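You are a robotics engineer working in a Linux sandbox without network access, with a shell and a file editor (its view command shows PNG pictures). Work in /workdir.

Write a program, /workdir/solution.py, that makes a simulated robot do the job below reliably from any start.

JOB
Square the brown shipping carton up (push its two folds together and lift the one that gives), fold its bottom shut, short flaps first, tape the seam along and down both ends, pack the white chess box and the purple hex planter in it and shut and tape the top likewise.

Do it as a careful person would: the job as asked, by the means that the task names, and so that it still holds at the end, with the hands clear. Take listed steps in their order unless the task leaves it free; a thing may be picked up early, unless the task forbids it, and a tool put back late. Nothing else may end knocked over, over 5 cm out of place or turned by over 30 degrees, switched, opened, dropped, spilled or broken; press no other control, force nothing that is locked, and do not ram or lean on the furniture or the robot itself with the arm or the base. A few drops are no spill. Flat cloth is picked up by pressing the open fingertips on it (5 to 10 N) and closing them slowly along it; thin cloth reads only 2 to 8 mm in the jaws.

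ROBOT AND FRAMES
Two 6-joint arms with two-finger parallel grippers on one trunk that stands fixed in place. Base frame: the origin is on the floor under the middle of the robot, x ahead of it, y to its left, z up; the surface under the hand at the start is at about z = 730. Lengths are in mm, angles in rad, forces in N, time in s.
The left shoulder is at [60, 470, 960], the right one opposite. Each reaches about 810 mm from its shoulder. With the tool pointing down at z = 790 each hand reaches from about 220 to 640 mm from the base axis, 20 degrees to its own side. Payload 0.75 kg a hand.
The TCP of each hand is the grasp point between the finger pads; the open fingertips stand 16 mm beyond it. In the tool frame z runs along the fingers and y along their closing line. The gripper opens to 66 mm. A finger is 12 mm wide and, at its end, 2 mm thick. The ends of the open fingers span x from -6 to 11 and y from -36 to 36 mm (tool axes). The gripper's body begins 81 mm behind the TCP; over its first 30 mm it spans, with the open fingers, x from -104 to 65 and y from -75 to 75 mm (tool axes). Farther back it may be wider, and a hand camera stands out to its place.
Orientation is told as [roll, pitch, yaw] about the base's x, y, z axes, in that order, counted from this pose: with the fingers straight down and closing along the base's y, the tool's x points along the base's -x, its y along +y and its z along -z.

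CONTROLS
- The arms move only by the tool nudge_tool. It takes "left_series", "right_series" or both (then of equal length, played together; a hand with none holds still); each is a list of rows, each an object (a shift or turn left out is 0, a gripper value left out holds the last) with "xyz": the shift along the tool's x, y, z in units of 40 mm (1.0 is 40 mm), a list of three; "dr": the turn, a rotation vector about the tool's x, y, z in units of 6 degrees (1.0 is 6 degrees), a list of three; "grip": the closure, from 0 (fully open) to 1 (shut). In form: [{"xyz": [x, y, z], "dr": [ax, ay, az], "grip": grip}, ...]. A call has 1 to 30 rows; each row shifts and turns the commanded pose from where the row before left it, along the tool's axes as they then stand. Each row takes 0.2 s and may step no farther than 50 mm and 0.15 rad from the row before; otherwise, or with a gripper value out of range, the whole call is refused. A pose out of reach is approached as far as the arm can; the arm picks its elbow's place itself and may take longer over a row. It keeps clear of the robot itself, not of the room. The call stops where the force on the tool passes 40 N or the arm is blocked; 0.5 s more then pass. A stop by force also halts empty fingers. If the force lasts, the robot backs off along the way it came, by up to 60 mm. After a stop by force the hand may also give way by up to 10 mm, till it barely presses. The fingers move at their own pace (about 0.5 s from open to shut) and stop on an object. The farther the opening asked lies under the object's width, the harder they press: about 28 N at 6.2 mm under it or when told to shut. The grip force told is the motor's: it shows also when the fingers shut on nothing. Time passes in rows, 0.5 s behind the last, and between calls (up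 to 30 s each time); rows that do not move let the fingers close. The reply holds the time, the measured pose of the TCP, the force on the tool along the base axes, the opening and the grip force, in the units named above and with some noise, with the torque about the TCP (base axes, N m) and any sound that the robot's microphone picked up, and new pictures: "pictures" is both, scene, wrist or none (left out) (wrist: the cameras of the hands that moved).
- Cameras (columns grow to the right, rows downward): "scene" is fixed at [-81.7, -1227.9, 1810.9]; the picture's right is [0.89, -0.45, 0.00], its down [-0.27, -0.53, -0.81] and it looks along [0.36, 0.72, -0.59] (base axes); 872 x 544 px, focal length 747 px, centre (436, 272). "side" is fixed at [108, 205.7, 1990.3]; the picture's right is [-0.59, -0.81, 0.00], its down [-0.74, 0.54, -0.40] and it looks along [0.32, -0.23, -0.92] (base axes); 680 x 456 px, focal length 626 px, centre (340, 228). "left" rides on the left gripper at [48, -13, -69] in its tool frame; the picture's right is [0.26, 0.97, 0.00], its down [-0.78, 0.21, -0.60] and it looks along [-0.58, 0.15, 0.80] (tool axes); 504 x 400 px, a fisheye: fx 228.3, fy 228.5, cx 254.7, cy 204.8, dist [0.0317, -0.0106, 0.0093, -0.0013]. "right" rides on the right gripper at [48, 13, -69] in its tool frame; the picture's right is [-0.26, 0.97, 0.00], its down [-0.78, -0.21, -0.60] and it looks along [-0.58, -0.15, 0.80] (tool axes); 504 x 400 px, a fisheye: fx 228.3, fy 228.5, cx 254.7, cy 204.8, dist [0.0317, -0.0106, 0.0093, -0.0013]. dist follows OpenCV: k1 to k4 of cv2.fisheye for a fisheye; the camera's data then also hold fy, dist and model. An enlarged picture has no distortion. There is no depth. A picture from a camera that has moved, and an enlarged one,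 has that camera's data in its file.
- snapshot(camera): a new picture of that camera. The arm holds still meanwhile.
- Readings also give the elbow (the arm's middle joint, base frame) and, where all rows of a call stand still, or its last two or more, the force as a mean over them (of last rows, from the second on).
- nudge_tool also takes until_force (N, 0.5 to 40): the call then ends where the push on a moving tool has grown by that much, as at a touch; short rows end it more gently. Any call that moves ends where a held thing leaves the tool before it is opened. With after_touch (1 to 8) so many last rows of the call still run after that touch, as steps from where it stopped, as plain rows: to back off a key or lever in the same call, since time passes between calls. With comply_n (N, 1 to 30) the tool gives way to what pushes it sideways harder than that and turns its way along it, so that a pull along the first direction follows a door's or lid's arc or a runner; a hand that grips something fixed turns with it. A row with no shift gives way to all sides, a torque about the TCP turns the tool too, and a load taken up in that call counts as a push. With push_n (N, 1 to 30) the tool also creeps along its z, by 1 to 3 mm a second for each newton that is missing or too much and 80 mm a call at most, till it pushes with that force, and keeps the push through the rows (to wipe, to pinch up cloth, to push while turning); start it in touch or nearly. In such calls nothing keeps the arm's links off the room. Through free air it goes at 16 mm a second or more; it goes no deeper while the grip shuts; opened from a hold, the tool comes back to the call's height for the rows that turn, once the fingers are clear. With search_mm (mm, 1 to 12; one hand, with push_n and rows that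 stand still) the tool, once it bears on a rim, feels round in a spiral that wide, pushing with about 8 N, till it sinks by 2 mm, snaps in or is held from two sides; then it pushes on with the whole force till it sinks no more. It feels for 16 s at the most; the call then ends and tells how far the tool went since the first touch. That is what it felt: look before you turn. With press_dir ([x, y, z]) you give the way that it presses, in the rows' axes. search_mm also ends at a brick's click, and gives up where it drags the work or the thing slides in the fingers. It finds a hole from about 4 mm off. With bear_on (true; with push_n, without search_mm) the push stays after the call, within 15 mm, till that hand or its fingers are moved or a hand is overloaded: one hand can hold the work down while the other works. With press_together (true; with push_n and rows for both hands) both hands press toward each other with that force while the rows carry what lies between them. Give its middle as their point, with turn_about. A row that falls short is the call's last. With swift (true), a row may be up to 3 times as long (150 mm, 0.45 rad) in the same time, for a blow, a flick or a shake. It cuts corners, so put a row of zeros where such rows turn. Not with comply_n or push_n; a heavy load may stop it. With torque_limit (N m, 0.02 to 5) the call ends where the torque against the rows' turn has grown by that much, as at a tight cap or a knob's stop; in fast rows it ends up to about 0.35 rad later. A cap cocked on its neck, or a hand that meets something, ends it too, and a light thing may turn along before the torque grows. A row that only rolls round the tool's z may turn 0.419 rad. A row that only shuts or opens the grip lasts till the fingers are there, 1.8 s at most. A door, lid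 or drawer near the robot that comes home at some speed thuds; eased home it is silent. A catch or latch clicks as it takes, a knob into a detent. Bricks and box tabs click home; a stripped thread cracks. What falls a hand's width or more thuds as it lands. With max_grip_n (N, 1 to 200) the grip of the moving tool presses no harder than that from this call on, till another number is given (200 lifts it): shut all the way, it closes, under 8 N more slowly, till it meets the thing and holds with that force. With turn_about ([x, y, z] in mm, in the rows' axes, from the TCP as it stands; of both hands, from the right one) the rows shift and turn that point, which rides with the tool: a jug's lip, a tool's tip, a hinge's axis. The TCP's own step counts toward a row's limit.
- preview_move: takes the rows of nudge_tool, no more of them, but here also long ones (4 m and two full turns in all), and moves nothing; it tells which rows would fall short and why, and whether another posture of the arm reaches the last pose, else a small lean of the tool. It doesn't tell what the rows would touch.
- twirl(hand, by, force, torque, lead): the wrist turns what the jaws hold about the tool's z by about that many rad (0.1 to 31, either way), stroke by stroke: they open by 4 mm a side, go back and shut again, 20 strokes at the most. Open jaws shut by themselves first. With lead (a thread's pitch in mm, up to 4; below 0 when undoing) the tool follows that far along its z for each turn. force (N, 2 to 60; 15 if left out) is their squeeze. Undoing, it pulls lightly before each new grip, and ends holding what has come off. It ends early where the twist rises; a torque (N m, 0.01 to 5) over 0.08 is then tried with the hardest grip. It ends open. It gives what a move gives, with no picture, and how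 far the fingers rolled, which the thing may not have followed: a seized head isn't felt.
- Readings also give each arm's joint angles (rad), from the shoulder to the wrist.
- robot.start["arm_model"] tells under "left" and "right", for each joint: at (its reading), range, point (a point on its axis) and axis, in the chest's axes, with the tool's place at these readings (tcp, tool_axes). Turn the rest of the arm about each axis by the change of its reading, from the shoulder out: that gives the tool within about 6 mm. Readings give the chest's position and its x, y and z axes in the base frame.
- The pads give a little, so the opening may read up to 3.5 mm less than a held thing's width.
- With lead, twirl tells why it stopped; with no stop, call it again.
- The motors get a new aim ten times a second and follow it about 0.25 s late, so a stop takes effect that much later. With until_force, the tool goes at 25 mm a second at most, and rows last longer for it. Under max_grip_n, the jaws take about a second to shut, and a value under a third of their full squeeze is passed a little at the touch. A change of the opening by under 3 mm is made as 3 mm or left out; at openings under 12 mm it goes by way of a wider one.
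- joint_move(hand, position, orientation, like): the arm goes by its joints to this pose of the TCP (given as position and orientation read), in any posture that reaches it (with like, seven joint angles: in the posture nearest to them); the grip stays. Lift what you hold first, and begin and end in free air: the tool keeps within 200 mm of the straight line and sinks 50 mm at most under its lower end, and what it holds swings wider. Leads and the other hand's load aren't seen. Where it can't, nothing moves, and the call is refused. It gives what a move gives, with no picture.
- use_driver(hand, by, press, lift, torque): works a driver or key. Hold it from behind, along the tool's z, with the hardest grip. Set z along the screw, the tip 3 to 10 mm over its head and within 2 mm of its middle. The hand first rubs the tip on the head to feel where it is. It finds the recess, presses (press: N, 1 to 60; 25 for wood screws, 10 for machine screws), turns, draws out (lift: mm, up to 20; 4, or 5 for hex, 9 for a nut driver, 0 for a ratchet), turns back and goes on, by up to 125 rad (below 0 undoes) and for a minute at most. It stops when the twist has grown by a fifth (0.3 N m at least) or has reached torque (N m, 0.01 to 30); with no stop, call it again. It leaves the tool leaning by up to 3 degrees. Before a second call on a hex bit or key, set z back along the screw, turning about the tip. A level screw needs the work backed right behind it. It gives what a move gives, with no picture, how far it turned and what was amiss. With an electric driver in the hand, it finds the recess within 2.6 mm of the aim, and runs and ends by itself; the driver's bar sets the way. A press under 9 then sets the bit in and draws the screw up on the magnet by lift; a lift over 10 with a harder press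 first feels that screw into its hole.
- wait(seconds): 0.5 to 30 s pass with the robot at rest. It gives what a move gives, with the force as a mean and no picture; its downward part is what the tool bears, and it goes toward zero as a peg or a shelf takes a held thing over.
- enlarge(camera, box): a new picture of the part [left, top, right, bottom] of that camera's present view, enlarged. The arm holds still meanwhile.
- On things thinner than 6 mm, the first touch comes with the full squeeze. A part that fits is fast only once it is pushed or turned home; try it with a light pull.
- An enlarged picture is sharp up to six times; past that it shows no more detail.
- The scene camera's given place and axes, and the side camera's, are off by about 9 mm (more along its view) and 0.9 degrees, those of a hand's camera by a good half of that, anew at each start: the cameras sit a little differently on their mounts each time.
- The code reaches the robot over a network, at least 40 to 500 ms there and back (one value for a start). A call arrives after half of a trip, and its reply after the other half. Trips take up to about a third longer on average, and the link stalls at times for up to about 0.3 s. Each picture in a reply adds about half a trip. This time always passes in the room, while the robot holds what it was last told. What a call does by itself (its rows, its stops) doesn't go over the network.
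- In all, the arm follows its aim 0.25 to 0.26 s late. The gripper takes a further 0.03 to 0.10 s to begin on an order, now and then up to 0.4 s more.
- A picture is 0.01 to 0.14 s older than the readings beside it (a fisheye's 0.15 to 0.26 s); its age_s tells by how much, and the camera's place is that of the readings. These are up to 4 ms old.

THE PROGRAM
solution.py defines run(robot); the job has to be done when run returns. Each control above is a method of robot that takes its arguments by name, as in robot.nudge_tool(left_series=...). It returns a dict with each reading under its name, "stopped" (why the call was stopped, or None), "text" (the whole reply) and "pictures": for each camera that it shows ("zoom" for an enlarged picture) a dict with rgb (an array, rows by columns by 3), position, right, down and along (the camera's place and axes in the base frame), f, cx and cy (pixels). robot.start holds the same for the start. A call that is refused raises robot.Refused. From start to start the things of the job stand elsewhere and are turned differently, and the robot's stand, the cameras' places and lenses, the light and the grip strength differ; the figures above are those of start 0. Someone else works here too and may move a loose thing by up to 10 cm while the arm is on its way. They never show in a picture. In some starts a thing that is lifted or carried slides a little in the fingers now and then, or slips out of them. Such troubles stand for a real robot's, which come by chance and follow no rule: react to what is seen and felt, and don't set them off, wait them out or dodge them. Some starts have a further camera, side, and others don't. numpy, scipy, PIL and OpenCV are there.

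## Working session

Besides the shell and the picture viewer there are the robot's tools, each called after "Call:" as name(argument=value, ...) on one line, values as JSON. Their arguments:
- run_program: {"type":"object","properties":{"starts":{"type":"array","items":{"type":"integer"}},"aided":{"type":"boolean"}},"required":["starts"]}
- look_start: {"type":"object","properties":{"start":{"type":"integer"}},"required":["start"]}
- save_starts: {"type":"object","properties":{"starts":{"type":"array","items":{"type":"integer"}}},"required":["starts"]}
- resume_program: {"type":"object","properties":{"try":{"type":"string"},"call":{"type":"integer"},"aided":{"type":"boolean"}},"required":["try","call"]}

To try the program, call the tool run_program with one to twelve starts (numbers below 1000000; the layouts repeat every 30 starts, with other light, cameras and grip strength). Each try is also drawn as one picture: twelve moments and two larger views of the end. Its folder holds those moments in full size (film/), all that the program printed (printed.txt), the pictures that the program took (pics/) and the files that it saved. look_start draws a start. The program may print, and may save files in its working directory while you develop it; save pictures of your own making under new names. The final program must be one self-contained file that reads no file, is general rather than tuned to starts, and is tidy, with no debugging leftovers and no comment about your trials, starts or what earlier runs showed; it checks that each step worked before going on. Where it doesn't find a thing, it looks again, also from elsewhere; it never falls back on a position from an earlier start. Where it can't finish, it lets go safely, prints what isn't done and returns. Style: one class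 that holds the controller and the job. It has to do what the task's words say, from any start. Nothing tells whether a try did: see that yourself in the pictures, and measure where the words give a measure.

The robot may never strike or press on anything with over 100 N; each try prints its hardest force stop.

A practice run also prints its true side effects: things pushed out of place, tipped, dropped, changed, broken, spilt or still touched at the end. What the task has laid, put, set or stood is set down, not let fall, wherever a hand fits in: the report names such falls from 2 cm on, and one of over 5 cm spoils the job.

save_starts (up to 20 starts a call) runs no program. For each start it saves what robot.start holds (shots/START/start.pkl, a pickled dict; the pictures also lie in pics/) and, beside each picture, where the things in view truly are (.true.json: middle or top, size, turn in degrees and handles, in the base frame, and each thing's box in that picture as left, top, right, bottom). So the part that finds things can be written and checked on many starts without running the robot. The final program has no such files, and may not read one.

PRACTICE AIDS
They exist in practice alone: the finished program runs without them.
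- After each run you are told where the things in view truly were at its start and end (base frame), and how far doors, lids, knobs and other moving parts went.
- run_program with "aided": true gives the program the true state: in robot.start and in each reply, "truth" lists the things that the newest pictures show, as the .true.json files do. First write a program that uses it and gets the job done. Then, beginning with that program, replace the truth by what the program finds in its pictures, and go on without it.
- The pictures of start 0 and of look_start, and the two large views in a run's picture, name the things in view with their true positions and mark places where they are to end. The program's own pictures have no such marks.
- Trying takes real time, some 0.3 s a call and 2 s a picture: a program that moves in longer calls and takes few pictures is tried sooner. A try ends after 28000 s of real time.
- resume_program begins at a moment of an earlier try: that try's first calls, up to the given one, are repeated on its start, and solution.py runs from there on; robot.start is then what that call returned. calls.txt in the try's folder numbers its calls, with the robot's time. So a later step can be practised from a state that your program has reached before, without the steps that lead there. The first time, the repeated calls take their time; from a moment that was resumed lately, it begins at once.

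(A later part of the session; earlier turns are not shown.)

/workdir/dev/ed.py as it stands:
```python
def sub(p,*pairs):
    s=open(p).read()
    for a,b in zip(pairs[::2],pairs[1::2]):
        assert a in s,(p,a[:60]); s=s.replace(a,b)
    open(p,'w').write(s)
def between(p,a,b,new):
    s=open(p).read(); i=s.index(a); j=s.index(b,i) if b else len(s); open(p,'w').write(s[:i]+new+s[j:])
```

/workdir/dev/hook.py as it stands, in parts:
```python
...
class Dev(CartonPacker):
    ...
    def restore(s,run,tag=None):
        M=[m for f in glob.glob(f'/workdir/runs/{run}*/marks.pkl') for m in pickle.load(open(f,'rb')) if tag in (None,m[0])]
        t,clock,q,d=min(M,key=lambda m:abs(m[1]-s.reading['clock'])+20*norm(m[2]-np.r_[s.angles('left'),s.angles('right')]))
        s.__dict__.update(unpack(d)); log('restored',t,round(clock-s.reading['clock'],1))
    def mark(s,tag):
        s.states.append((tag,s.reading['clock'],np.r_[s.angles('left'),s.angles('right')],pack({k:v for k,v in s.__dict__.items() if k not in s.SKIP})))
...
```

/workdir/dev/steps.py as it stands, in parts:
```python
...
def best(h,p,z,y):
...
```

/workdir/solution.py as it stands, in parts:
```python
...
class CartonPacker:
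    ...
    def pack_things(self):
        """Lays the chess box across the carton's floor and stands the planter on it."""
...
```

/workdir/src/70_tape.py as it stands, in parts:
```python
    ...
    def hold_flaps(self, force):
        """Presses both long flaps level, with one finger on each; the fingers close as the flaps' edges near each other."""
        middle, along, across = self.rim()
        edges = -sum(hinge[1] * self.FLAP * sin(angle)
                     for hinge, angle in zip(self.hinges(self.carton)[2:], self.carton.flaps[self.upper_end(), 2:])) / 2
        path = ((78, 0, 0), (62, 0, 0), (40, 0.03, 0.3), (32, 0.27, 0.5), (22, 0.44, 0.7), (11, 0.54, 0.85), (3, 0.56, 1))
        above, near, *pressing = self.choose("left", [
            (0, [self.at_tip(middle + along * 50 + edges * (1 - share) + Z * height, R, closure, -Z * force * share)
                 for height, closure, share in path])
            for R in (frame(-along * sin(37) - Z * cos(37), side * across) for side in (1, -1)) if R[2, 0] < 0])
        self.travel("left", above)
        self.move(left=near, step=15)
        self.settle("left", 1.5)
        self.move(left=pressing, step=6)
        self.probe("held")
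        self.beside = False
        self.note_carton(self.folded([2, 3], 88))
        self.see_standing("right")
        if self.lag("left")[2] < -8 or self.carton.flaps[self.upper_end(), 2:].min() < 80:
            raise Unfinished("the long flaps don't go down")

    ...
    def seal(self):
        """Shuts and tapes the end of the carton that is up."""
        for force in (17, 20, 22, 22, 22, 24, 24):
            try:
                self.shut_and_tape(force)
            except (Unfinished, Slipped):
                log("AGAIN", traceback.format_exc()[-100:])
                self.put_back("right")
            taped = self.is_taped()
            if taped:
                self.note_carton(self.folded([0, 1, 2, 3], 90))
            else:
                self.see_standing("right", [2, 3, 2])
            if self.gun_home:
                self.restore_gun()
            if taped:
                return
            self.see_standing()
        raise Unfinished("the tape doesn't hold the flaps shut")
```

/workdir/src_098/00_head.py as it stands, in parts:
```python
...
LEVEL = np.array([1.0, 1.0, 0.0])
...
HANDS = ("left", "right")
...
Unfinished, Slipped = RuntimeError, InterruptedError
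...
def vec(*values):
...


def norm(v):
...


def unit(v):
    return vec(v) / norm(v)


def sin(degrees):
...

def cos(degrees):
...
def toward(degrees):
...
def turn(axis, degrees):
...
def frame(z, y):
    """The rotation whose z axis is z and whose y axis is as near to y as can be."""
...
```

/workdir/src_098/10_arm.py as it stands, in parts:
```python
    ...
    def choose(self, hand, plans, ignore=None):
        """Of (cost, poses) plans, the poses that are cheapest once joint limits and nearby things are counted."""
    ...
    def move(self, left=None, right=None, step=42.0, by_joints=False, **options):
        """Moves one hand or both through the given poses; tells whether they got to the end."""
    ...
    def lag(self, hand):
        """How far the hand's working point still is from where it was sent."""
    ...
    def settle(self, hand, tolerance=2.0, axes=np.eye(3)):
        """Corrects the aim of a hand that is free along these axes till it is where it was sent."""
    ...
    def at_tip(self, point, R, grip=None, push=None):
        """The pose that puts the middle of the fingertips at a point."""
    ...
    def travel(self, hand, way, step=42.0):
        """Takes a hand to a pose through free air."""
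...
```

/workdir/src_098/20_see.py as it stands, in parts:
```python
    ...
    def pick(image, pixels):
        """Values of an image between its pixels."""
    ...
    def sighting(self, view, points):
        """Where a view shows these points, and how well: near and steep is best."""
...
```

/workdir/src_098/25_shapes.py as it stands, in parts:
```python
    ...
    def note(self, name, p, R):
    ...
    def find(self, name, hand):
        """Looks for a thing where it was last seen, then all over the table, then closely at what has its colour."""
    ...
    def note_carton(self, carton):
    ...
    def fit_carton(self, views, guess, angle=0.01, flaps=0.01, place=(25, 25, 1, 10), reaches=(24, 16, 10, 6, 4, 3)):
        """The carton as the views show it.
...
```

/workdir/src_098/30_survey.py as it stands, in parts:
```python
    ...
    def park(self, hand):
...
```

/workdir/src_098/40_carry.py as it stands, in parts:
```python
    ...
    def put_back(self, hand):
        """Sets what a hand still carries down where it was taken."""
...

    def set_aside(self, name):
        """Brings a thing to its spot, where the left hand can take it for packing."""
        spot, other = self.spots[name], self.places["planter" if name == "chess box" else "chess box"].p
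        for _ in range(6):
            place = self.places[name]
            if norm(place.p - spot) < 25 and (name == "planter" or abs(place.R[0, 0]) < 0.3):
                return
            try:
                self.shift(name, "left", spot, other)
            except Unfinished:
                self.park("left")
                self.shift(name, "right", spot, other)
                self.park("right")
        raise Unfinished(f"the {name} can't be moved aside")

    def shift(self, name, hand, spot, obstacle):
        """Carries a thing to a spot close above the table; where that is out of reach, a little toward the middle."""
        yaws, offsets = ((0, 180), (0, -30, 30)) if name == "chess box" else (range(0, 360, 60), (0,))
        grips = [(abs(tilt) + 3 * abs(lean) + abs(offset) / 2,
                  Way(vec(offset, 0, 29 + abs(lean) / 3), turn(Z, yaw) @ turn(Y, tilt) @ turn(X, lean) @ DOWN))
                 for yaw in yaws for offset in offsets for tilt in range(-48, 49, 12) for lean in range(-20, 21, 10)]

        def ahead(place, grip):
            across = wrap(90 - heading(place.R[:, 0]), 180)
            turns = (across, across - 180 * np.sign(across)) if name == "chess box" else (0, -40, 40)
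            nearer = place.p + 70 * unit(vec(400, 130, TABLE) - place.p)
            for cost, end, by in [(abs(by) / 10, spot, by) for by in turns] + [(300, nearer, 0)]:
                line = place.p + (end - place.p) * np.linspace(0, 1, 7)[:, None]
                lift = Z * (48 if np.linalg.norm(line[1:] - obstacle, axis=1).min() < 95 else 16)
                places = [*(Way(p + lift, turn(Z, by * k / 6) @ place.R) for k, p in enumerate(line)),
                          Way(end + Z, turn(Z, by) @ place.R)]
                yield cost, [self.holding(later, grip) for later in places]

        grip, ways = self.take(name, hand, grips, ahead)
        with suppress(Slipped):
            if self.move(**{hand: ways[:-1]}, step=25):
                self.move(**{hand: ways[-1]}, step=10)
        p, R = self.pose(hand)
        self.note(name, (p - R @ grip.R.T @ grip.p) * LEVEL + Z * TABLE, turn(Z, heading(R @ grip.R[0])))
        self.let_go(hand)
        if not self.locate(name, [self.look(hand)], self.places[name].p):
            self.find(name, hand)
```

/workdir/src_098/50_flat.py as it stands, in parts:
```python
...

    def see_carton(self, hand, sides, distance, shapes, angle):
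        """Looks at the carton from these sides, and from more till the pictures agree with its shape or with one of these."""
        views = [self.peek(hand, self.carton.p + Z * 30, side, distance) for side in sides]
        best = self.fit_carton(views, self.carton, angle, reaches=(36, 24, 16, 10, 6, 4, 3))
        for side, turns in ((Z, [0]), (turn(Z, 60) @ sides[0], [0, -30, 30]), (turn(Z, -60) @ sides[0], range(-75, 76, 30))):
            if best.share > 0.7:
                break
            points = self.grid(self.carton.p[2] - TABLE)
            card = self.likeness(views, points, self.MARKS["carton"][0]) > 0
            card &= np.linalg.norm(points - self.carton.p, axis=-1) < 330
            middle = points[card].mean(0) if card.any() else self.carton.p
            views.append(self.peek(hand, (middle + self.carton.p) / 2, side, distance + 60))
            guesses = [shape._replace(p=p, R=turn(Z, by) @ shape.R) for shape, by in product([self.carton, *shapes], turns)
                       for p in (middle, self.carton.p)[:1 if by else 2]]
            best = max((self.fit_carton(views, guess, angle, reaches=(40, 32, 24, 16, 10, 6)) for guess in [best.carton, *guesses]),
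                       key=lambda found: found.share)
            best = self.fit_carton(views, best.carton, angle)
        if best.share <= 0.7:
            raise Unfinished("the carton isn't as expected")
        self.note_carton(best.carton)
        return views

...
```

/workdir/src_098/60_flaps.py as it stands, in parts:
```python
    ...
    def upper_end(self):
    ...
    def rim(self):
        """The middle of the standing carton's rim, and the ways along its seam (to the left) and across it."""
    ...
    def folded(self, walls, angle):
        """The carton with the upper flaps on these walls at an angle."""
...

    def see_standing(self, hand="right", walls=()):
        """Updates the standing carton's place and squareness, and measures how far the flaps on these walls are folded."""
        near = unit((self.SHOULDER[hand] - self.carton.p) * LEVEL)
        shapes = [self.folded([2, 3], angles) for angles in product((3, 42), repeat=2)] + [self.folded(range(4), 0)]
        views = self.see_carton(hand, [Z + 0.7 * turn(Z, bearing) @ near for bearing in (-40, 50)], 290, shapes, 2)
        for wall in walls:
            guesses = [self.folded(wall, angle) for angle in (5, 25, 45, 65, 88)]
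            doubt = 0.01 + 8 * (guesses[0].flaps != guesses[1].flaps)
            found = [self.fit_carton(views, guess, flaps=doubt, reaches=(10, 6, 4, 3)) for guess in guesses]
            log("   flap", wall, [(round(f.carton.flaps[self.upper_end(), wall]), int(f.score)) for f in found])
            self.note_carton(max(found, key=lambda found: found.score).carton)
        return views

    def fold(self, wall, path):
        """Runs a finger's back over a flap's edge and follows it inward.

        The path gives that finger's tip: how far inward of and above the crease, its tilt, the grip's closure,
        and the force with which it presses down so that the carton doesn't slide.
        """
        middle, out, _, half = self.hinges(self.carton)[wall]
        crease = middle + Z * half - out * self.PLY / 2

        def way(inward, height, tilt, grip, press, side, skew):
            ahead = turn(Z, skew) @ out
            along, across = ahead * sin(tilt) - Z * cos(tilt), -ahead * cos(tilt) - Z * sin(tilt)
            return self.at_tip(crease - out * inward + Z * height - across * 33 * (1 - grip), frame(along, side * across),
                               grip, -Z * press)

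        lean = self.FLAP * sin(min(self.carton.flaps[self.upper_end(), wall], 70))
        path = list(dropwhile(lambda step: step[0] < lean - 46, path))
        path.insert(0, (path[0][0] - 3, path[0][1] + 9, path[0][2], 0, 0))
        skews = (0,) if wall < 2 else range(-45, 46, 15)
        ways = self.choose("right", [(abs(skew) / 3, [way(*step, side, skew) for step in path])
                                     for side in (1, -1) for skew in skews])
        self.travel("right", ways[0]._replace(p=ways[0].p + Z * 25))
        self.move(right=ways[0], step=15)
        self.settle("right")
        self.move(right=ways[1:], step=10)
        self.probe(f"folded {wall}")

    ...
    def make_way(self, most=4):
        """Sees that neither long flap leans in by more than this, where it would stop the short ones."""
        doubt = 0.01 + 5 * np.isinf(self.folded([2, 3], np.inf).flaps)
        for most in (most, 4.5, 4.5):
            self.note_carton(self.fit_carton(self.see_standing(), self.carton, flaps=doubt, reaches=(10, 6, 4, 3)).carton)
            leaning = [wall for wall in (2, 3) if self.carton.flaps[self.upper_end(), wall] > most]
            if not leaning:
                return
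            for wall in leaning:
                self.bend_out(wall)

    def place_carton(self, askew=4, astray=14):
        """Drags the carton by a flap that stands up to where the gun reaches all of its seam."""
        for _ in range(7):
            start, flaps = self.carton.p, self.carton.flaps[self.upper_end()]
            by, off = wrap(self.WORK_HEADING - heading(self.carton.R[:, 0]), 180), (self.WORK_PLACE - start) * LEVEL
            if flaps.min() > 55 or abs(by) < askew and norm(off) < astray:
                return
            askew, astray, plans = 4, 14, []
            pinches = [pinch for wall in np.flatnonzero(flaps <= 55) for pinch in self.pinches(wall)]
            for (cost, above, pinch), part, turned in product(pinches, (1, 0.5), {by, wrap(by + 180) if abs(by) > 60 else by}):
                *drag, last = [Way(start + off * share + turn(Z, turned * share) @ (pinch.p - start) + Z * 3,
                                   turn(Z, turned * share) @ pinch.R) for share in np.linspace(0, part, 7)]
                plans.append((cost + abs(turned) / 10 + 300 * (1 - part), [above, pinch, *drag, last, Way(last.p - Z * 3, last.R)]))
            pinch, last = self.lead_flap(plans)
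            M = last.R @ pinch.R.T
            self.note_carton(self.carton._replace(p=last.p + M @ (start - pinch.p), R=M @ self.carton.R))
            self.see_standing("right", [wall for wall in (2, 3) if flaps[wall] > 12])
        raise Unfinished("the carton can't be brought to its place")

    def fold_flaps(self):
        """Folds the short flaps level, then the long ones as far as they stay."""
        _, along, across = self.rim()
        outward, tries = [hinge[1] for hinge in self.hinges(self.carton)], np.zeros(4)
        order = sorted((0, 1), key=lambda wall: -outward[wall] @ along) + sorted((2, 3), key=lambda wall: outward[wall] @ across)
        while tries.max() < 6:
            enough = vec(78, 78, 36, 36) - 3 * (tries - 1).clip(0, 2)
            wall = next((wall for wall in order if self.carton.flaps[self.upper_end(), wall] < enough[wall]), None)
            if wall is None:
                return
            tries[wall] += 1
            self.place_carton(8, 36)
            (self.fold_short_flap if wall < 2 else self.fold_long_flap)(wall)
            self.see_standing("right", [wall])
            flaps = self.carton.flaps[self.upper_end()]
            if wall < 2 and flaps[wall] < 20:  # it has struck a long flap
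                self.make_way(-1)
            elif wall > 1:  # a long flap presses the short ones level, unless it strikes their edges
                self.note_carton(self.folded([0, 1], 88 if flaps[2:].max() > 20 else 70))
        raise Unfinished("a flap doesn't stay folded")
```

```bash
cd /workdir && cat dev/ed.py && python - <<'E'
import sys; sys.path.insert(0,'dev')
from ed import *
sub('src/50_flat.py','''    def see_carton(self, hand, sides, distance, shapes, angle):''','''    def see_carton(self, hand, sides, distance, shapes, angle, flaps=0.01):''')
sub('src/50_flat.py','''            best = self.fit_carton(views, best.carton, angle)
''','''            best = self.fit_carton(views, best.carton, angle, flaps, reaches=(24, 24, 16, 10, 6, 4, 3))
''')
between('src/60_flaps.py','    def see_standing(','    def fold(self','''    def doubt(self, walls, degrees):
        """How far each flap may be from where it is thought to be, if only the upper ones on these walls are in doubt."""
        return 0.01 + degrees * np.isinf(self.folded(walls, np.inf).flaps)

    def see_standing(self, hand="right"):
        """Updates the standing carton's place and squareness; gives the views."""
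        near = unit((self.SHOULDER[hand] - self.carton.p) * LEVEL)
        shapes = [self.folded([2, 3], angles) for angles in product((3, 42), repeat=2)] + [self.folded(range(4), 0)]
        sides = [Z + 0.7 * turn(Z, bearing) @ near for bearing in (-40, 50)]
        return self.see_carton(hand, sides, 290, shapes, 2, self.doubt([2, 3], 8))

    def measure_flaps(self, views, walls):
        """Notes how far the flaps on these walls are folded; without tape, a long one springs at least half way back."""
        for wall in walls:
            found = [self.fit_carton(views, self.folded(wall, angle), flaps=self.doubt(wall, 8), reaches=(10, 6, 4, 3))
                     for angle in (5, 25, 45, 65, 88)[:5 if wall < 2 else 3]]
            log("   flap", wall, [(round(f.carton.flaps[self.upper_end(), wall]), int(f.score)) for f in found])
            self.note_carton(max(found, key=lambda found: found.score).carton)

    def gapes(self, views):
        """Whether the carton's dark inside shows beside the seam."""
        middle, along, across = self.rim()
        spots = [middle + Z * self.PLY + vec(list(product(*offsets))) @ vec(along, across)
                 for offsets in (((-20, 0, 20), (-16, -9, 9, 16)), ((-80, -55, 55, 80), (-50, -25, 25, 50)))]
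        shades = []
        for view in views:
            gap, card = (self.pick(view.colour, pixels).mean(1)[weights > 0]
                         for pixels, weights in (self.sighting(view, points) for points in spots))
            if len(gap) > 2 and len(card) > 2:
                shades.append(np.sort(gap)[1] - np.median(card))
        log("   shades", np.round(shades, 2))
        return sum(shades) < -0.5 * len(shades)

''')
sub('src/60_flaps.py','''        doubt = 0.01 + 5 * np.isinf(self.folded([2, 3], np.inf).flaps)
        for most in (most, 4.5, 4.5):
            self.note_carton(self.fit_carton(self.see_standing(), self.carton, flaps=doubt, reaches=(10, 6, 4, 3)).carton)
''','''        for most in (most, 4.5, 4.5):
            views = self.see_standing()
            self.note_carton(self.fit_carton(views, self.carton, flaps=self.doubt([2, 3], 5), reaches=(10, 6, 4, 3)).carton)
''')
sub('src/60_flaps.py','''self.see_standing("right", [wall for wall in (2, 3) if flaps[wall] > 12])''','''self.measure_flaps(self.see_standing(), [wall for wall in (2, 3) if 12 < flaps[wall] < 70])''')
sub('src/60_flaps.py','''self.see_standing("right", [wall])''','''self.measure_flaps(self.see_standing(), [wall])''')
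sub('src/70_tape.py','''        self.see_standing("right")
        if self.lag("left")[2] < -8 or self.carton.flaps[self.upper_end(), 2:].min() < 80:
''','''        if self.gapes(self.see_standing()) or self.lag("left")[2] < -8:
''')
sub('src/70_tape.py','''            else:
                self.see_standing("right", [2, 3, 2])
''','''            else:
                views = self.see_standing()
                self.measure_flaps(views, (2, 3, 2) if self.gapes(views) else ())
''')
between('src/40_carry.py','    def set_aside(','    def shift(','''    def set_aside(self, name):
        """Brings a thing to its spot, where the left hand can take it for packing."""
        for _ in range(7):
            place = self.places[name]
            if norm(place.p - self.spots[name]) < 25 and (name == "planter" or abs(place.R[0, 0]) < 0.3):
                return
            for means, hand in product((self.shift, self.drag), HANDS):
                try:
                    means(name, hand)
                    if hand == "right":
                        self.park(hand)
                    break
                except Unfinished:
                    log("ASIDE", means.__name__, hand, traceback.format_exc()[-60:])
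                    self.put_back(hand)
                    self.park(hand)
        raise Unfinished(f"the {name} can't be moved aside")

    def drag(self, name, hand):
        """Draws a thing that has no room for the fingers beside it toward its spot, by pressing them on its top."""
        top, by = self.places[name].p + Z * 37, 65 * unit(self.spots[name] - self.places[name].p)
        path = ((Z * 45, 0), (Z * 12, 0), (0, 8), (by, 8), (by + Z * 12, 0), (by + Z * 60, 0))
        frames = [(tilt, frame(toward(bearing) * sin(tilt) - Z * cos(tilt), toward(bearing + roll)))
                  for tilt in (0, 15, 30, 42) for bearing in range(0, 360 if tilt else 90, 30) for roll in range(0, 360, 90)]
        above, near, *pressing = self.choose(
            hand, [(tilt, [self.at_tip(top + shift, R, 1, -Z * force) for shift, force in path]) for tilt, R in frames],
            (name, "table", "back of the table"))
        self.travel(hand, above)
        self.move(**{hand: near}, step=15)
        self.settle(hand)
        self.move(**{hand: pressing}, step=8)
        self.note(name, self.places[name].p + by, self.places[name].R)
        self.find(name, hand)

''')
sub('src/40_carry.py','''    def shift(self, name, hand, spot, obstacle):
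        """Carries a thing to a spot close above the table; where that is out of reach, a little toward the middle."""
''','''    def shift(self, name, hand):
        """Carries a thing to its spot close above the table; where that is out of reach, a little toward the middle."""
        spot, obstacle = self.spots[name], self.places["planter" if name == "chess box" else "chess box"].p
''')
E
grep -n "see_standing(\"right\"" src/*.py
```

```text
def sub(p,*pairs):
    s=open(p).read()
    for a,b in zip(pairs[::2],pairs[1::2]):
        assert a in s,(p,a[:60]); s=s.replace(a,b)
    open(p,'w').write(s)
def between(p,a,b,new):
    s=open(p).read(); i=s.index(a); j=s.index(b,i) if b else len(s); open(p,'w').write(s[:i]+new+s[j:])
```

```bash
cd /workdir && cat > tests/t.py <<'E'
def test(c):
    c.restore('098_start44','step5')
    c.pack_things(); c.mark('done')
E
tools/build tests/t.py && python -c "import ast;ast.parse(open('solution.py').read())"
```

```text
2202 solution.py
```

Call:
resume_program(try="098_start44", call=659, aided=true)

```text
start 44: the program ran to its end; ended at 1053 s after 111 calls; force stops 0; side effects: none; picture: runs/099_start44/film.png
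truly, at the start (base frame, mm): white chess box middle [531.0, -28.0, 749.0], turned -66.0 degrees; brown shipping carton inside top [556.0, -283.0, 803.0], turned -90.0 degrees; purple hex planter middle [538.0, 100.0, 751.0], turned -91.0 degrees; brown shipping carton left bottom flap middle [518.0, -248.0, 738.0], turned to 0.0 degrees (shut 90.0, open 0.0); brown shipping carton front bottom flap middle [514.0, -283.0, 732.0], turned to 0.0 degrees (shut 90.0, open 0.0); brown shipping carton back bottom flap middle [516.0, -423.0, 741.0], turned to 0.0 degrees (shut 90.0, open 0.0); brown shipping carton right bottom flap middle [520.0, -458.0, 734.0], turned to -0.0 degrees (shut 90.0, open 0.0); brown shipping carton left wall middle [600.0, -248.0, 738.0], turned to 2.0 degrees (shut 90.0, open 0.0); brown shipping carton back wall middle [602.0, -423.0, 741.0], turned to 178.0 degrees (shut 90.0, open 0.0); brown shipping carton right wall middle [602.0, -458.0, 734.0], turned to 2.0 degrees (shut 90.0, open 0.0); brown shipping carton left top flap middle [683.0, -247.0, 738.0], turned to 0.0 degrees (shut 90.0, open 0.0); brown shipping carton front top flap middle [687.0, -282.0, 732.0], turned to 0.0 degrees (shut 90.0, open 0.0); brown shipping carton back top flap middle [688.0, -422.0, 741.0], turned to 0.0 degrees (shut 90.0, open 0.0); brown shipping carton right top flap middle [685.0, -457.0, 734.0], turned to -0.0 degrees (shut 90.0, open 0.0)
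truly, at the end (base frame, mm): brown shipping carton middle [442.0, -37.0, 782.0], turned -128.0 degrees; white chess box middle [387.0, 0.0, 753.0], turned -38.0 degrees; brown shipping carton inside top [385.0, 7.0, 738.0], turned -128.0 degrees; purple hex planter middle [412.0, -17.0, 793.0], turned -75.0 degrees; brown shipping carton front top flap middle [442.0, -37.0, 869.0], turned to 0.4 degrees (shut 90.0, open 0.0); brown shipping carton right top flap middle [318.0, -79.0, 865.0], turned to -0.0 degrees (shut 90.0, open 0.0); brown shipping carton back top flap middle [325.0, 47.0, 869.0], turned to -0.4 degrees (shut 90.0, open 0.0); brown shipping carton right wall middle [318.0, -79.0, 782.0], turned to 87.6 degrees (shut 90.0, open 0.0); brown shipping carton left top flap middle [449.0, 90.0, 865.0], turned to 0.0 degrees (shut 90.0, open 0.0); brown shipping carton right bottom flap middle [339.0, -50.0, 737.0], turned to 91.8 degrees (shut 90.0, open 0.0); brown shipping carton back wall middle [325.0, 47.0, 782.0], turned to 92.4 degrees (shut 90.0, open 0.0); brown shipping carton front bottom flap middle [414.0, -15.0, 732.0], turned to 90.1 degrees (shut 90.0, open 0.0); brown shipping carton left wall middle [449.0, 90.0, 782.0], turned to 87.6 degrees (shut 90.0, open 0.0); brown shipping carton back bottom flap middle [353.0, 25.0, 732.0], turned to 90.4 degrees (shut 90.0, open 0.0); brown shipping carton left bottom flap middle [428.0, 61.0, 736.0], turned to 90.6 degrees (shut 90.0, open 0.0)
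truly, parts that move: brown shipping carton left bottom flap turns from 90 (shut) to 0 (open) degrees: 0 at the start, 0 to 172 on the way, 90.6 at the end; brown shipping carton front bottom flap turns from 90 (shut) to 0 (open) degrees: 0 at the start, -0.8 to 90.5 on the way, 90.1 at the end; brown shipping carton back bottom flap turns from 90 (shut) to 0 (open) degrees: 0 at the start, -1.6 to 90.7 on the way, 90.4 at the end; brown shipping carton right bottom flap turns from 90 (shut) to 0 (open) degrees: -0 at the start, -0 to 172 on the way, 91.8 at the end; brown shipping carton left wall turns from 90 (shut) to 0 (open) degrees: 2 at the start, 2 to 135 on the way, 87.6 at the end; brown shipping carton back wall turns from 90 (shut) to 0 (open) degrees: 178 at the start, 45 to 178 on the way, 92.4 at the end; brown shipping carton right wall turns from 90 (shut) to 0 (open) degrees: 2 at the start, 2 to 135 on the way, 87.6 at the end; brown shipping carton left top flap turns from 90 (shut) to 0 (open) degrees: 0 at the start, 0 to 0 on the way, 0 at the end
```

```bash
cd /workdir && tools/s 099 44 . 60 | cut -c1-150
```

```text
# 099_start44
restored step5 -0.2
  locate chess True at(292,195) err(-2,-3) 1
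  locate chess True at(291,195) err(-4,-3) 0
  locate chess True at(217,136) err(-1,0) 0
ASIDE chess box
ASIDE shift left untimeError: the left hand has no posture for the next move

ASIDE shift right ntimeError: the right hand has no posture for the next move

  locate chess True at(266,172) err(-3,-3) -0
  locate chess True at(265,172) err(-3,-3) -0
  locate chess True at(293,194) err(-3,-3) 1
  locate chess True at(293,194) err(-2,-3) 1
[708 961.9] lifted chess(96,-185,69) yaw37 tilt0 tcp(63,-164,88) lag(2,1,4) w51 c(1,1) w88 B[92 ? 90 90]
  carton 0.41/39 at(371,4,781) az-126 w88 (90,90,90,90) err(-7,1,-1) 3.3 true w88 B[92 94 90 90]
held 0.8181818181818182 18 [-0.77 -0.87 -3.15 -0.31  0.89  0.1 ]
[714 971.0] above chess(-1,-9,231) yaw-88 tilt17 tcp(-3,20,262) lag(0,0,0) w51 c(4,6) w88 B[92 94 90 90]
[716 974.2] in chess(-4,-1,117) yaw-89 tilt17 tcp(-6,28,147) lag(1,0,1) w51 c(5,4) w88 B[92 94 90 90]
[718 976.5] low chess(-3,-2,55) yaw-89 tilt17 tcp(-5,27,85) lag(0,1,1) w51 c(5,4) w88 B[92 94 90 90]
[720 978.0] down chess(-3,-2,44) yaw-89 tilt17 tcp(-5,27,73) lag(0,1,1) w51 c(5,4) w88 B[92 94 90 90]
[722 979.4] open chess(-2,6,23) yaw90 tilt0 tcp(-6,28,73) lag(1,0,1) w66 c(5,4) w88 B[91 92 90 90]
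[724 981.8] left chess(-2,6,23) yaw90 tilt0 tcp(-4,28,202) lag(-1,0,2) w66 c(5,4) w88 B[91 92 90 90]
  carton 0.68/96 at(372,4,782) az-128 w88 (90,90,90,90) err(-5,-2,-1) 0.1 true w88 B[91 92 90 90]
packed 0.75 42 [-0.23 -1.34 -1.27 -1.27]
[727 986.4] ==== chess box (real 67)
  locate plant True at(504,197) err(-3,-1) -2
  locate plant True at(505,199) err(-3,1) 1
[740 1003.4] lifted plant(230,-18,68) yaw38 tilt1 tcp(229,-22,89) lag(3,2,3) w54 c(5,3) w88 B[91 ? 90 90]
  carton 0.41/49 at(374,8,782) az-127 w88 (90,90,90,90) err(-3,2,-1) 0.5 true w88 B[91 92 90 90]
held 0.65625 21 [-0.29 -1.28 -3.2  -0.89  1.85  0.51]
[745 1013.1] above plant(2,24,244) yaw52 tilt3 tcp(0,22,261) lag(0,1,1) w52 c(0,3) w88 B[91 92 90 90]
[750 1018.9] in plant(3,31,132) yaw53 tilt3 tcp(0,29,148) lag(-1,-1,0) w52 c(0,3) w88 B[91 92 90 90]
[753 1021.9] low plant(3,35,76) yaw53 tilt3 tcp(0,33,92) lag(0,-5,0) w52 c(0,3) w88 B[91 92 90 90]
[755 1023.5] down plant(1,36,64) yaw53 tilt3 tcp(-2,34,81) lag(2,-5,-1) w52 c(0,3) w88 B[91 92 90 90]
[757 1024.8] open plant(0,36,63) yaw53 tilt0 tcp(-2,33,79) lag(1,-5,2) w66 c(0,3) w88 B[91 92 90 90]
[759 1027.2] left plant(0,36,63) yaw53 tilt0 tcp(-1,33,206) lag(1,-5,5) w66 c(0,3) w88 B[91 92 90 90]
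  carton 0.70/83 at(373,5,781) az-127 w88 (90,90,90,90) err(-5,-1,-2) 0.7 true w88 B[91 92 90 90]
packed 0.8666666666666667 26 [-1.02 -0.42  1.91 -6.44]
[762 1034.8] ==== planter (real 106)
  carton 0.89/317 at(375,5,781) az-128 w87 (90,90,90,90) err(-3,-1,-1) 0.1 true w88 B[91 92 90 90]
[769 1052.2] ==== done (real 114)
[769 1052.2] end (real 114)
```

```bash
cd /workdir && cp -r src src_099 && cat tools/build && tools/build && grep -nE "log\(|traceback|truth|self\.(probe|mark|roller|item|first|last)\b|open\(|pickle" solution.py; python -m pyflakes solution.py 2>&1 | head; python - <<'E'
import ast,builtins
src=open('/workdir/solution.py').read(); t=ast.parse(src)
cls=[n for n in t.body if isinstance(n,ast.ClassDef)]; print([c.name for c in cls])
defs={n.name for n in cls[0].body if isinstance(n,ast.FunctionDef)}
attrs={n.attr for n in ast.walk(t) if isinstance(n,ast.Attribute) and isinstance(n.value,ast.Name) and n.value.id=='self'}
stored={n.attr for n in ast.walk(t) if isinstance(n,ast.Attribute) and isinstance(n.ctx,ast.Store)}
consts={x.id for n in cls[0].body if isinstance(n,ast.Assign) for tg in n.targets for x in ast.walk(tg) if isinstance(x,ast.Name)}
print('undefined',attrs-defs-stored-consts); print('unused methods',defs-attrs-{'__init__','run'})
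names={n.id for n in ast.walk(t) if isinstance(n,ast.Name) and isinstance(n.ctx,ast.Load)}
print('unused consts',consts-attrs-names); print('unused funcs',{n.name for n in t.body if isinstance(n,ast.FunctionDef)}-names)
print(max(map(len,src.split('\n'))))
E
cat src/30_survey.py; sed -n 40,220p src/50_flat.py
```

```text
#!/bin/bash
# build [test.py]: the final program, or with the development hook and a test
cd /workdir
if [ -n "$1" ]; then cat $(ls src/*.py | grep -v 99_) dev/hook.py "$1" > solution.py
else cat src/*.py | grep -vE '^\s*(self\.(probe|mark|roller|item)\(|log\(|self\.last = |if index < self\.first)' > solution.py; fi
python3 -c "import ast;ast.parse(open('solution.py').read())" && wc -l solution.py
2042 solution.py
511:        view.colour = np.log(cv2.GaussianBlur(np.asarray(picture["rgb"], np.float32), (0, 0), 0.6) + 20)
915:            mean.colour = np.log(np.mean([np.exp(view.colour) for view in taken], 0))
python3.13: No module named pyflakes
['CartonPacker']
undefined set()
unused methods set()
unused consts set()
unused funcs {'run'}
135

    # ------------------------------------------------------------------ the survey

    # Joint angles from which the hands look at the table; they differ enough to tell each joint's error.
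    SURVEY = {"left": ((0.96, 0.35, 1.45, -0.64, 1.35, -1.7), (0.86, 0.92, 0.8, -0.08, 0.64, -2.09),
                       (1.3, 0.97, 0.86, -1.24, 0.52, -2.5), (1.27, 0.4, 1.76, -1.21, 0.99, -0.37),
                       (1.27, 0.48, 1.44, 0.44, 0.75, 0.81), (0.75, 0.97, 0.7, 0.83, 1.63, 0.13),
                       (0.61, 0.78, 1.24, 1.18, 1.41, -0.17)),
              "right": ((0.72, 0.89, 0.81, -0.12, 1.36, 2.46), (1.21, 0.01, 2.11, -0.23, 1.37, 0.42),
                        (0.98, 0.11, 2.55, -2.64, 0.78, -1.41), (1.06, 0.84, 1.16, -1.08, 1.62, -1.55),
                        (0.08, 0, 2.31, -0.38, 0.43, -1.54), (-0.02, 0, 2.03, -0.74, 0.66, -2.12),
                        (-0.13, 0.54, 1.63, 0.82, 1.87, -0.18))}
    ERROR_SPREAD = vec(0.02, 0.02, 0.02, 0.05, 0.05, 0.035, 7, 7, 7, 0.01, 0.01, 0.01)
    FLAT_MIDDLE = TABLE + 6.3

    def park(self, hand):
        self.travel(hand, Way(self.SHOULDER[hand] + vec(270, 0, 90), DOWN, 0))

    def survey(self):
        views = []
        self.park("right")
        for hand in HANDS:
            for q in self.SURVEY[hand]:
                if self.clearance(hand, q + self.errors[hand][:6]) > 0:
                    self.travel(hand, Way(*self.forward(hand, q + self.errors[hand][:6]), 0))
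                    views.append(self.look(hand))
            self.park(hand)
        return views

    def flat(self, x, y, yaw):
        return Carton(vec(x, y, self.FLAT_MIDDLE), turn(Z, yaw), 2.0, np.zeros((2, 4)))

    def face_slots(self, views, place):
        """Turns a flat's place by half a turn where its dark slots lie on the other side of its middle."""
        flat = self.flat(*place)
        slots = vec([[(side * 35 + x, y, 5) for x in range(-6, 7) for y in (-105, -90, -75, -60, 60, 75, 90, 105)]
                     for side in (-1, 1)])
        depth = np.zeros(2)
        for view in views:
            colours, seen = self.colours([view], flat.p + slots @ flat.R.T)
            light, seen = colours.mean(-1).reshape(2, 13, 8), seen.reshape(2, 13, 8).all(1)
            depth += ((light.max(1) - light.min(1)) * seen).sum(1)
        return place + vec(0, 0, 180 * (depth[1] > depth[0]))

    def calibrate(self, views):
        """Finds the errors of the joints' readings and of the cameras' mounts, and where the flat lies."""
        own = []
        for hand in HANDS:
            taken = [view for view in views if view.hand == hand]
            mean = SimpleNamespace(**vars(taken[0]))
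            mean.colour = np.log(np.mean([np.exp(view.colour) for view in taken], 0))
            self.mask(mean, hand_hides=False)
            own.append(mean)
            self.errors[hand][6:] = self.fit(
                [mean], lambda x: [(self.mount(hand, x), self.fingers(mean.width, self.FINGER))], np.zeros(6),
                self.ERROR_SPREAD[6:], (32, 24, 16, 10, 6, 4)).x
            for view in taken:
                self.mask(view)
            self.learn_tone(hand, taken)

        def stage(x):
            errors, panels = {"left": x[:12], "right": x[12:24]}, self.panels(self.flat(*x[24:]))
            return ([(self.camera(view.hand, view.q, errors[view.hand]), panels) for view in views]
                    + [(self.mount(view.hand, errors[view.hand][6:]), self.fingers(view.width, self.FINGER))
                       for view in own])

        places = self.spot("carton", views)
        if not places:
            raise Unfinished("the flat carton isn't to be seen")
        place = places[0]
        for reaches, slack in (((48, 40, 32, 24, 16, 10, 6), vec([1] * 6 + [0.1] * 6)), ((8, 6, 4, 3, 3), 1)):
            spread = np.concatenate([self.ERROR_SPREAD * slack, self.ERROR_SPREAD * slack, (40, 40, 15)])
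            found = self.fit(views + own, stage, np.concatenate([*self.errors.values(), place]), spread, reaches)
            self.errors = {"left": found.x[:12], "right": found.x[12:24]}
            place = self.face_slots(views, found.x[24:])
        for hand in HANDS:
            self.goal[hand] = Way(*self.pose(hand))
        return self.flat(*place), found

    def take_stock(self):
        """Looks the table over, calibrates the arms and finds the things."""
        self.anchor()
        self.things = {"back of the table": [Part(block(300, 540, height), vec(x, -215, TABLE + height / 2), np.eye(3), None)
                                             for x, height in ((785, 90), (840, 280))],
                       "unseen things": [Part(block(900, 1800, 60), vec(450, 0, TABLE + 30), np.eye(3), None)]}
        for _ in range(3):
            views = self.survey()
            flat, found = self.calibrate(views)
            if found.share > 0.8 and found.shares.min() > 0.55:
                break
        else:
            raise Unfinished("the pictures of the flat carton don't agree")
        self.note_carton(flat)
        for name in self.SHAPES:
            if not self.locate(name, views):
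                self.find(name, HANDS[name == "tape gun"])
        del self.things["unseen things"]
            if abs(by) < 5 and abs(off[0]) < 15 and abs(off[1]) < 30:
                return
            if abs(by) < 5 or norm(off - Y * 40) > 70:
                self.slide_flat({"right": np.zeros(3)}, self.FLAT_PLACE + Y * 40 * (abs(by) >= 5), 0)
            else:
                stroke = by / np.ceil(abs(by) / 55)
                line = toward(90 - stroke / 2)
                self.slide_flat({"left": line * 100, "right": line * -80}, self.FLAT_PLACE + Y * 40 * (stroke != by), stroke)
                self.travel("left", Way(vec(400, 150, 920), DOWN))
            self.see_flat()
        raise Unfinished("the flat carton can't be laid straight")

    def see_carton(self, hand, sides, distance, shapes, angle, flaps=0.01):
        """Looks at the carton from these sides, and from more till the pictures agree with its shape or with one of these."""
        views = [self.peek(hand, self.carton.p + Z * 30, side, distance) for side in sides]
        best = self.fit_carton(views, self.carton, angle, reaches=(36, 24, 16, 10, 6, 4, 3))
        for side, turns in ((Z, [0]), (turn(Z, 60) @ sides[0], [0, -30, 30]), (turn(Z, -60) @ sides[0], range(-75, 76, 30))):
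            if best.share > 0.7:
                break
            points = self.grid(self.carton.p[2] - TABLE)
            card = self.likeness(views, points, self.MARKS["carton"][0]) > 0
            card &= np.linalg.norm(points - self.carton.p, axis=-1) < 330
            middle = points[card].mean(0) if card.any() else self.carton.p
            views.append(self.peek(hand, (middle + self.carton.p) / 2, side, distance + 60))
            guesses = [shape._replace(p=p, R=turn(Z, by) @ shape.R) for shape, by in product([self.carton, *shapes], turns)
                       for p in (middle, self.carton.p)[:1 if by else 2]]
            best = max((self.fit_carton(views, guess, angle, reaches=(40, 32, 24, 16, 10, 6)) for guess in [best.carton, *guesses]),
                       key=lambda found: found.share)
            best = self.fit_carton(views, best.carton, angle, flaps, reaches=(24, 24, 16, 10, 6, 4, 3))
        if best.share <= 0.7:
            raise Unfinished("the carton isn't as expected")
        self.note_carton(best.carton)
        return views

    def bar_left_fold(self):
        """Plants the left fingertips on the table beside the left fold."""
        u = self.carton.R[:, 0]
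        fold = (self.carton.p - u * (self.LENGTH + self.WIDTH * cos(self.carton.angle)) / 2) * LEVEL + Z * TABLE
        above, near, planted = self.choose("left", [
            (0, [self.at_tip(fold - u * gap + Z * z, frame(u * sin(40) - Z * cos(40), side * u), 1)
                 for gap, z in ((30, 35), (10, 9), (10, 1))]) for side in (1, -1)])
        self.travel("left", above)
        self.move(left=near, step=12)
        self.move(left=planted._replace(push=-Z * 7), step=4)

    def fork(self, crease, angle, tilt, push, out=0, up=0, inner=False):
        """The open right hand with a fingertip at the right fold, when the walls stand at an angle."""
        u = self.carton.R[:, 0]
        R = turn(u, min(tilt - 4, 0) * -1.2) @ frame(-u * sin(tilt) - Z * cos(tilt), -u)
        fold = crease + (u * cos(angle) + Z * sin(angle)) * self.WIDTH
        return Way(fold + u * out + Z * up - R @ vec(2.5, 33 if inner else -33, 16), R, 0, push)

    # For each try at opening the flat: how far above its hinge the right finger meets the fold, and its push.
    OPENINGS = ((0.5, 8), (-0.3, 9), (1, 9), (0.3, 10), (-1.3, 10), (1.9, 10), (-0.5, 8), (0.8, 10))

    def see_tube(self):
        self.see_carton("right", [vec(-1, -0.2, 0.8), vec(-0.2, -0.6, 1)], 300,
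                        [self.carton._replace(angle=angle) for angle in (60, 30)], 15)

    def walls_parted(self, crease, angle):
        """Whether the hands' cameras show the walls at about this angle, and not a flat that has been lifted as a whole."""
        middle = crease + self.carton.R[:, 0] * (self.WIDTH * cos(angle) - self.LENGTH) / 2
        found = self.fit_carton([self.look(hand) for hand in HANDS], self.carton._replace(p=middle, angle=angle),
                                angle=8, reaches=(40, 32, 24, 16, 10, 6, 4))
        log("  parted", self.lastfit, found.shares)
        return found.share > 0.6 and found.carton.angle > angle - 12

    def lift_right_fold(self):
        """Pushes the two folds together and lifts the right one till the walls part; gives the crease below it and their angle.

        While the carton is quite flat, the finger has to meet the fold at the height of its hinge; once it is ajar, from below.
        """
        planted, up = self.goal["left"], -3

        def crease():
            middle = self.carton.p * LEVEL + Z * (TABLE + self.PLY)
            return middle + u * ((self.tip("left") - middle) @ u + self.LENGTH + 3)

        def bracing(force):
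            return planted._replace(push=planted.push + u * force * 0.6)

        for height, force in self.OPENINGS * 2:
            u, ajar = self.carton.R[:, 0], self.carton.angle > 4.5
            start = self.carton.angle if ajar else 2
            if ajar:
                up, force = (-8, 2) if start > 25 else (-5, force - 3)
            lifted, eased = np.clip(start + 25, 32, 87), min(force, 4.5)
            self.travel("right", self.fork(crease(), start, 22, None, 32, 30))
            for _ in range(4):
                self.move(left=planted, right=self.fork(crease(), start, 22, None, 28, up), step=10)
                self.settle("right", 0.8)
                self.move(left=[planted, bracing(force)], step=6,
                          right=[self.fork(crease(), start, 22, push, out, up) for push, out in ((None, 4), (-u * force, -6))])
                p, R = self.pose("right")
                miss = 0 if ajar else (p + R @ vec(2.5, -33, 16) - crease())[2] - self.WIDTH * sin(start) - height
                self.probe(f"pushed {up:.1f} miss{miss:.1f}")
                if abs(miss) < 1.2:
                    break
                up = np.clip(up - np.clip(0.6 * miss, -2, 2), -8, 2)
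            if abs(miss) < 3:
                self.move(right=[self.fork(crease(), start + (lifted - start) * share, 22,
                                           -u * (force + (eased - force) * share ** 2), 0, up)
                                 for share in (0.25, 0.5, 0.75, 1)], left=bracing(eased), step=5)
                self.probe(f"lifted {start:.0f}")
                if start > 25 or self.walls_parted(crease(), lifted):
                    self.move(left=planted)
                    return crease(), lifted
                self.move(right=[self.fork(crease(), angle, 22, None, out) for angle, out in ((16, 7), (4, 4))], step=12)
            self.move(left=planted, right=[self.fork(crease(), start, 22, None, 28, above) for above in (2, 30)], step=12)
            self.see_tube()
        raise Unfinished("the flat carton doesn't open")

    def overfold(self, crease, start):
        """Leads the right fold round till the walls stand square, and presses them on to their stop to set the creases."""
        u = self.carton.R[:, 0]
        self.move(right=[self.fork(crease, angle, min(22, 43 - angle * 0.35), -u * 1.5, 0, -4)
                         for angle in np.linspace(start, 89, 6)[1:]], step=8)
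        self.move(right=self.fork(crease, 89, 6, -Z * 13, -65, self.PLY, inner=True), step=4)
        self.probe("pressed")
        self.move(left=[self.shifted("left", by) for by in (Z * 12, Z * 50 - u * 60, Z * 130 - u * 170)], step=25)
        self.probe("left off")
        self.move(right=[self.fork(crease, angle, tilt, -Z * press, -65, self.PLY, inner=True) for angle, tilt, press in (
            (98, 4, 12), (107, 2, 10), (116, -4, 8), (125, -9, 6), (135, -9, 6), (135, -9, 9))], step=10)
        self.probe("over")
        self.call("wait", seconds=4)
        self.move(right=[self.fork(crease, angle, -9, None, -65, self.PLY + up, inner=True)
                         for angle, up in ((134, 0), (122, 2), (110, 6), (100, 14), (95, 50))], step=12)
        self.probe("released")
        self.note_carton(self.rested(self.carton._replace(p=crease - u * self.LENGTH / 2, angle=86.0)))

    def square(self):
        for _ in range(6):
            self.bar_left_fold()
            astray = self.tip("left")[1] - self.FLAT_PLACE[1] - 190
            if astray > 45:
                self.move(left=[self.shifted("left", Z * 8), self.shifted("left", Z * 8 - Y * astray),
                                self.shifted("left", Z * 130)], step=15)
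                self.note_carton(self.carton._replace(p=self.carton.p - Y * (astray - 10)))
            else:
                self.overfold(*self.lift_right_fold())
            self.see_tube()
            if self.carton.angle > 85:
                return
        raise Unfinished("the carton doesn't stay square")

    WORK_PLACE, WORK_HEADING = vec(340, -151, 0), -43.0

    def stand_up(self):
        """Pinches the upper wall through the near opening, and stands the tube on its far flaps."""
        tube = self.carton
        u, v, _ = tube.R.T
        edge = self.hinges(tube)[3][0] - v * 120.5

        def hook(inward, height, tilt):
            along, up = v * cos(tilt) - Z * sin(tilt), v * sin(tilt) + Z * cos(tilt)
            return Way(edge + v * inward + Z * height - along * 16 + up * 33, frame(along, -up), 0)

        def raised(share, height):
            M = turn(Z, wrap(self.WORK_HEADING - heading(u)) * max(0, 2 * share - 1)) @ turn(-u, 90 * min(1, 2 * share))
            return self.rested(tube._replace(p=tube.p + (self.WORK_PLACE - tube.p) * share, R=M @ tube.R), height)

        grip = Way((edge + v * 72 - tube.p) @ tube.R, tube.R.T @ frame(v, -Z))
        self.travel("right", hook(-20, 60, 46))
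        self.move(right=hook(-20, -22, 40), step=20)
        self.settle("right")
        self.move(right=[hook(10, -25, 34), hook(45, -26, 24), hook(80, -25, 14)], step=15)
        self.grip("right", 1)
        self.probe("pinched")
        self.move(right=[self.holding(raised(share, 26), grip) for share in np.linspace(0.1, 1, 19)], step=25)
        self.probe("raised")
        self.move(right=self.holding(raised(1, -1), grip), step=8)
        self.grip("right", 0.6)
        self.move(right=self.shifted("right", Z * 120))
        self.note_carton(raised(1, 0))
        self.see_standing()
```

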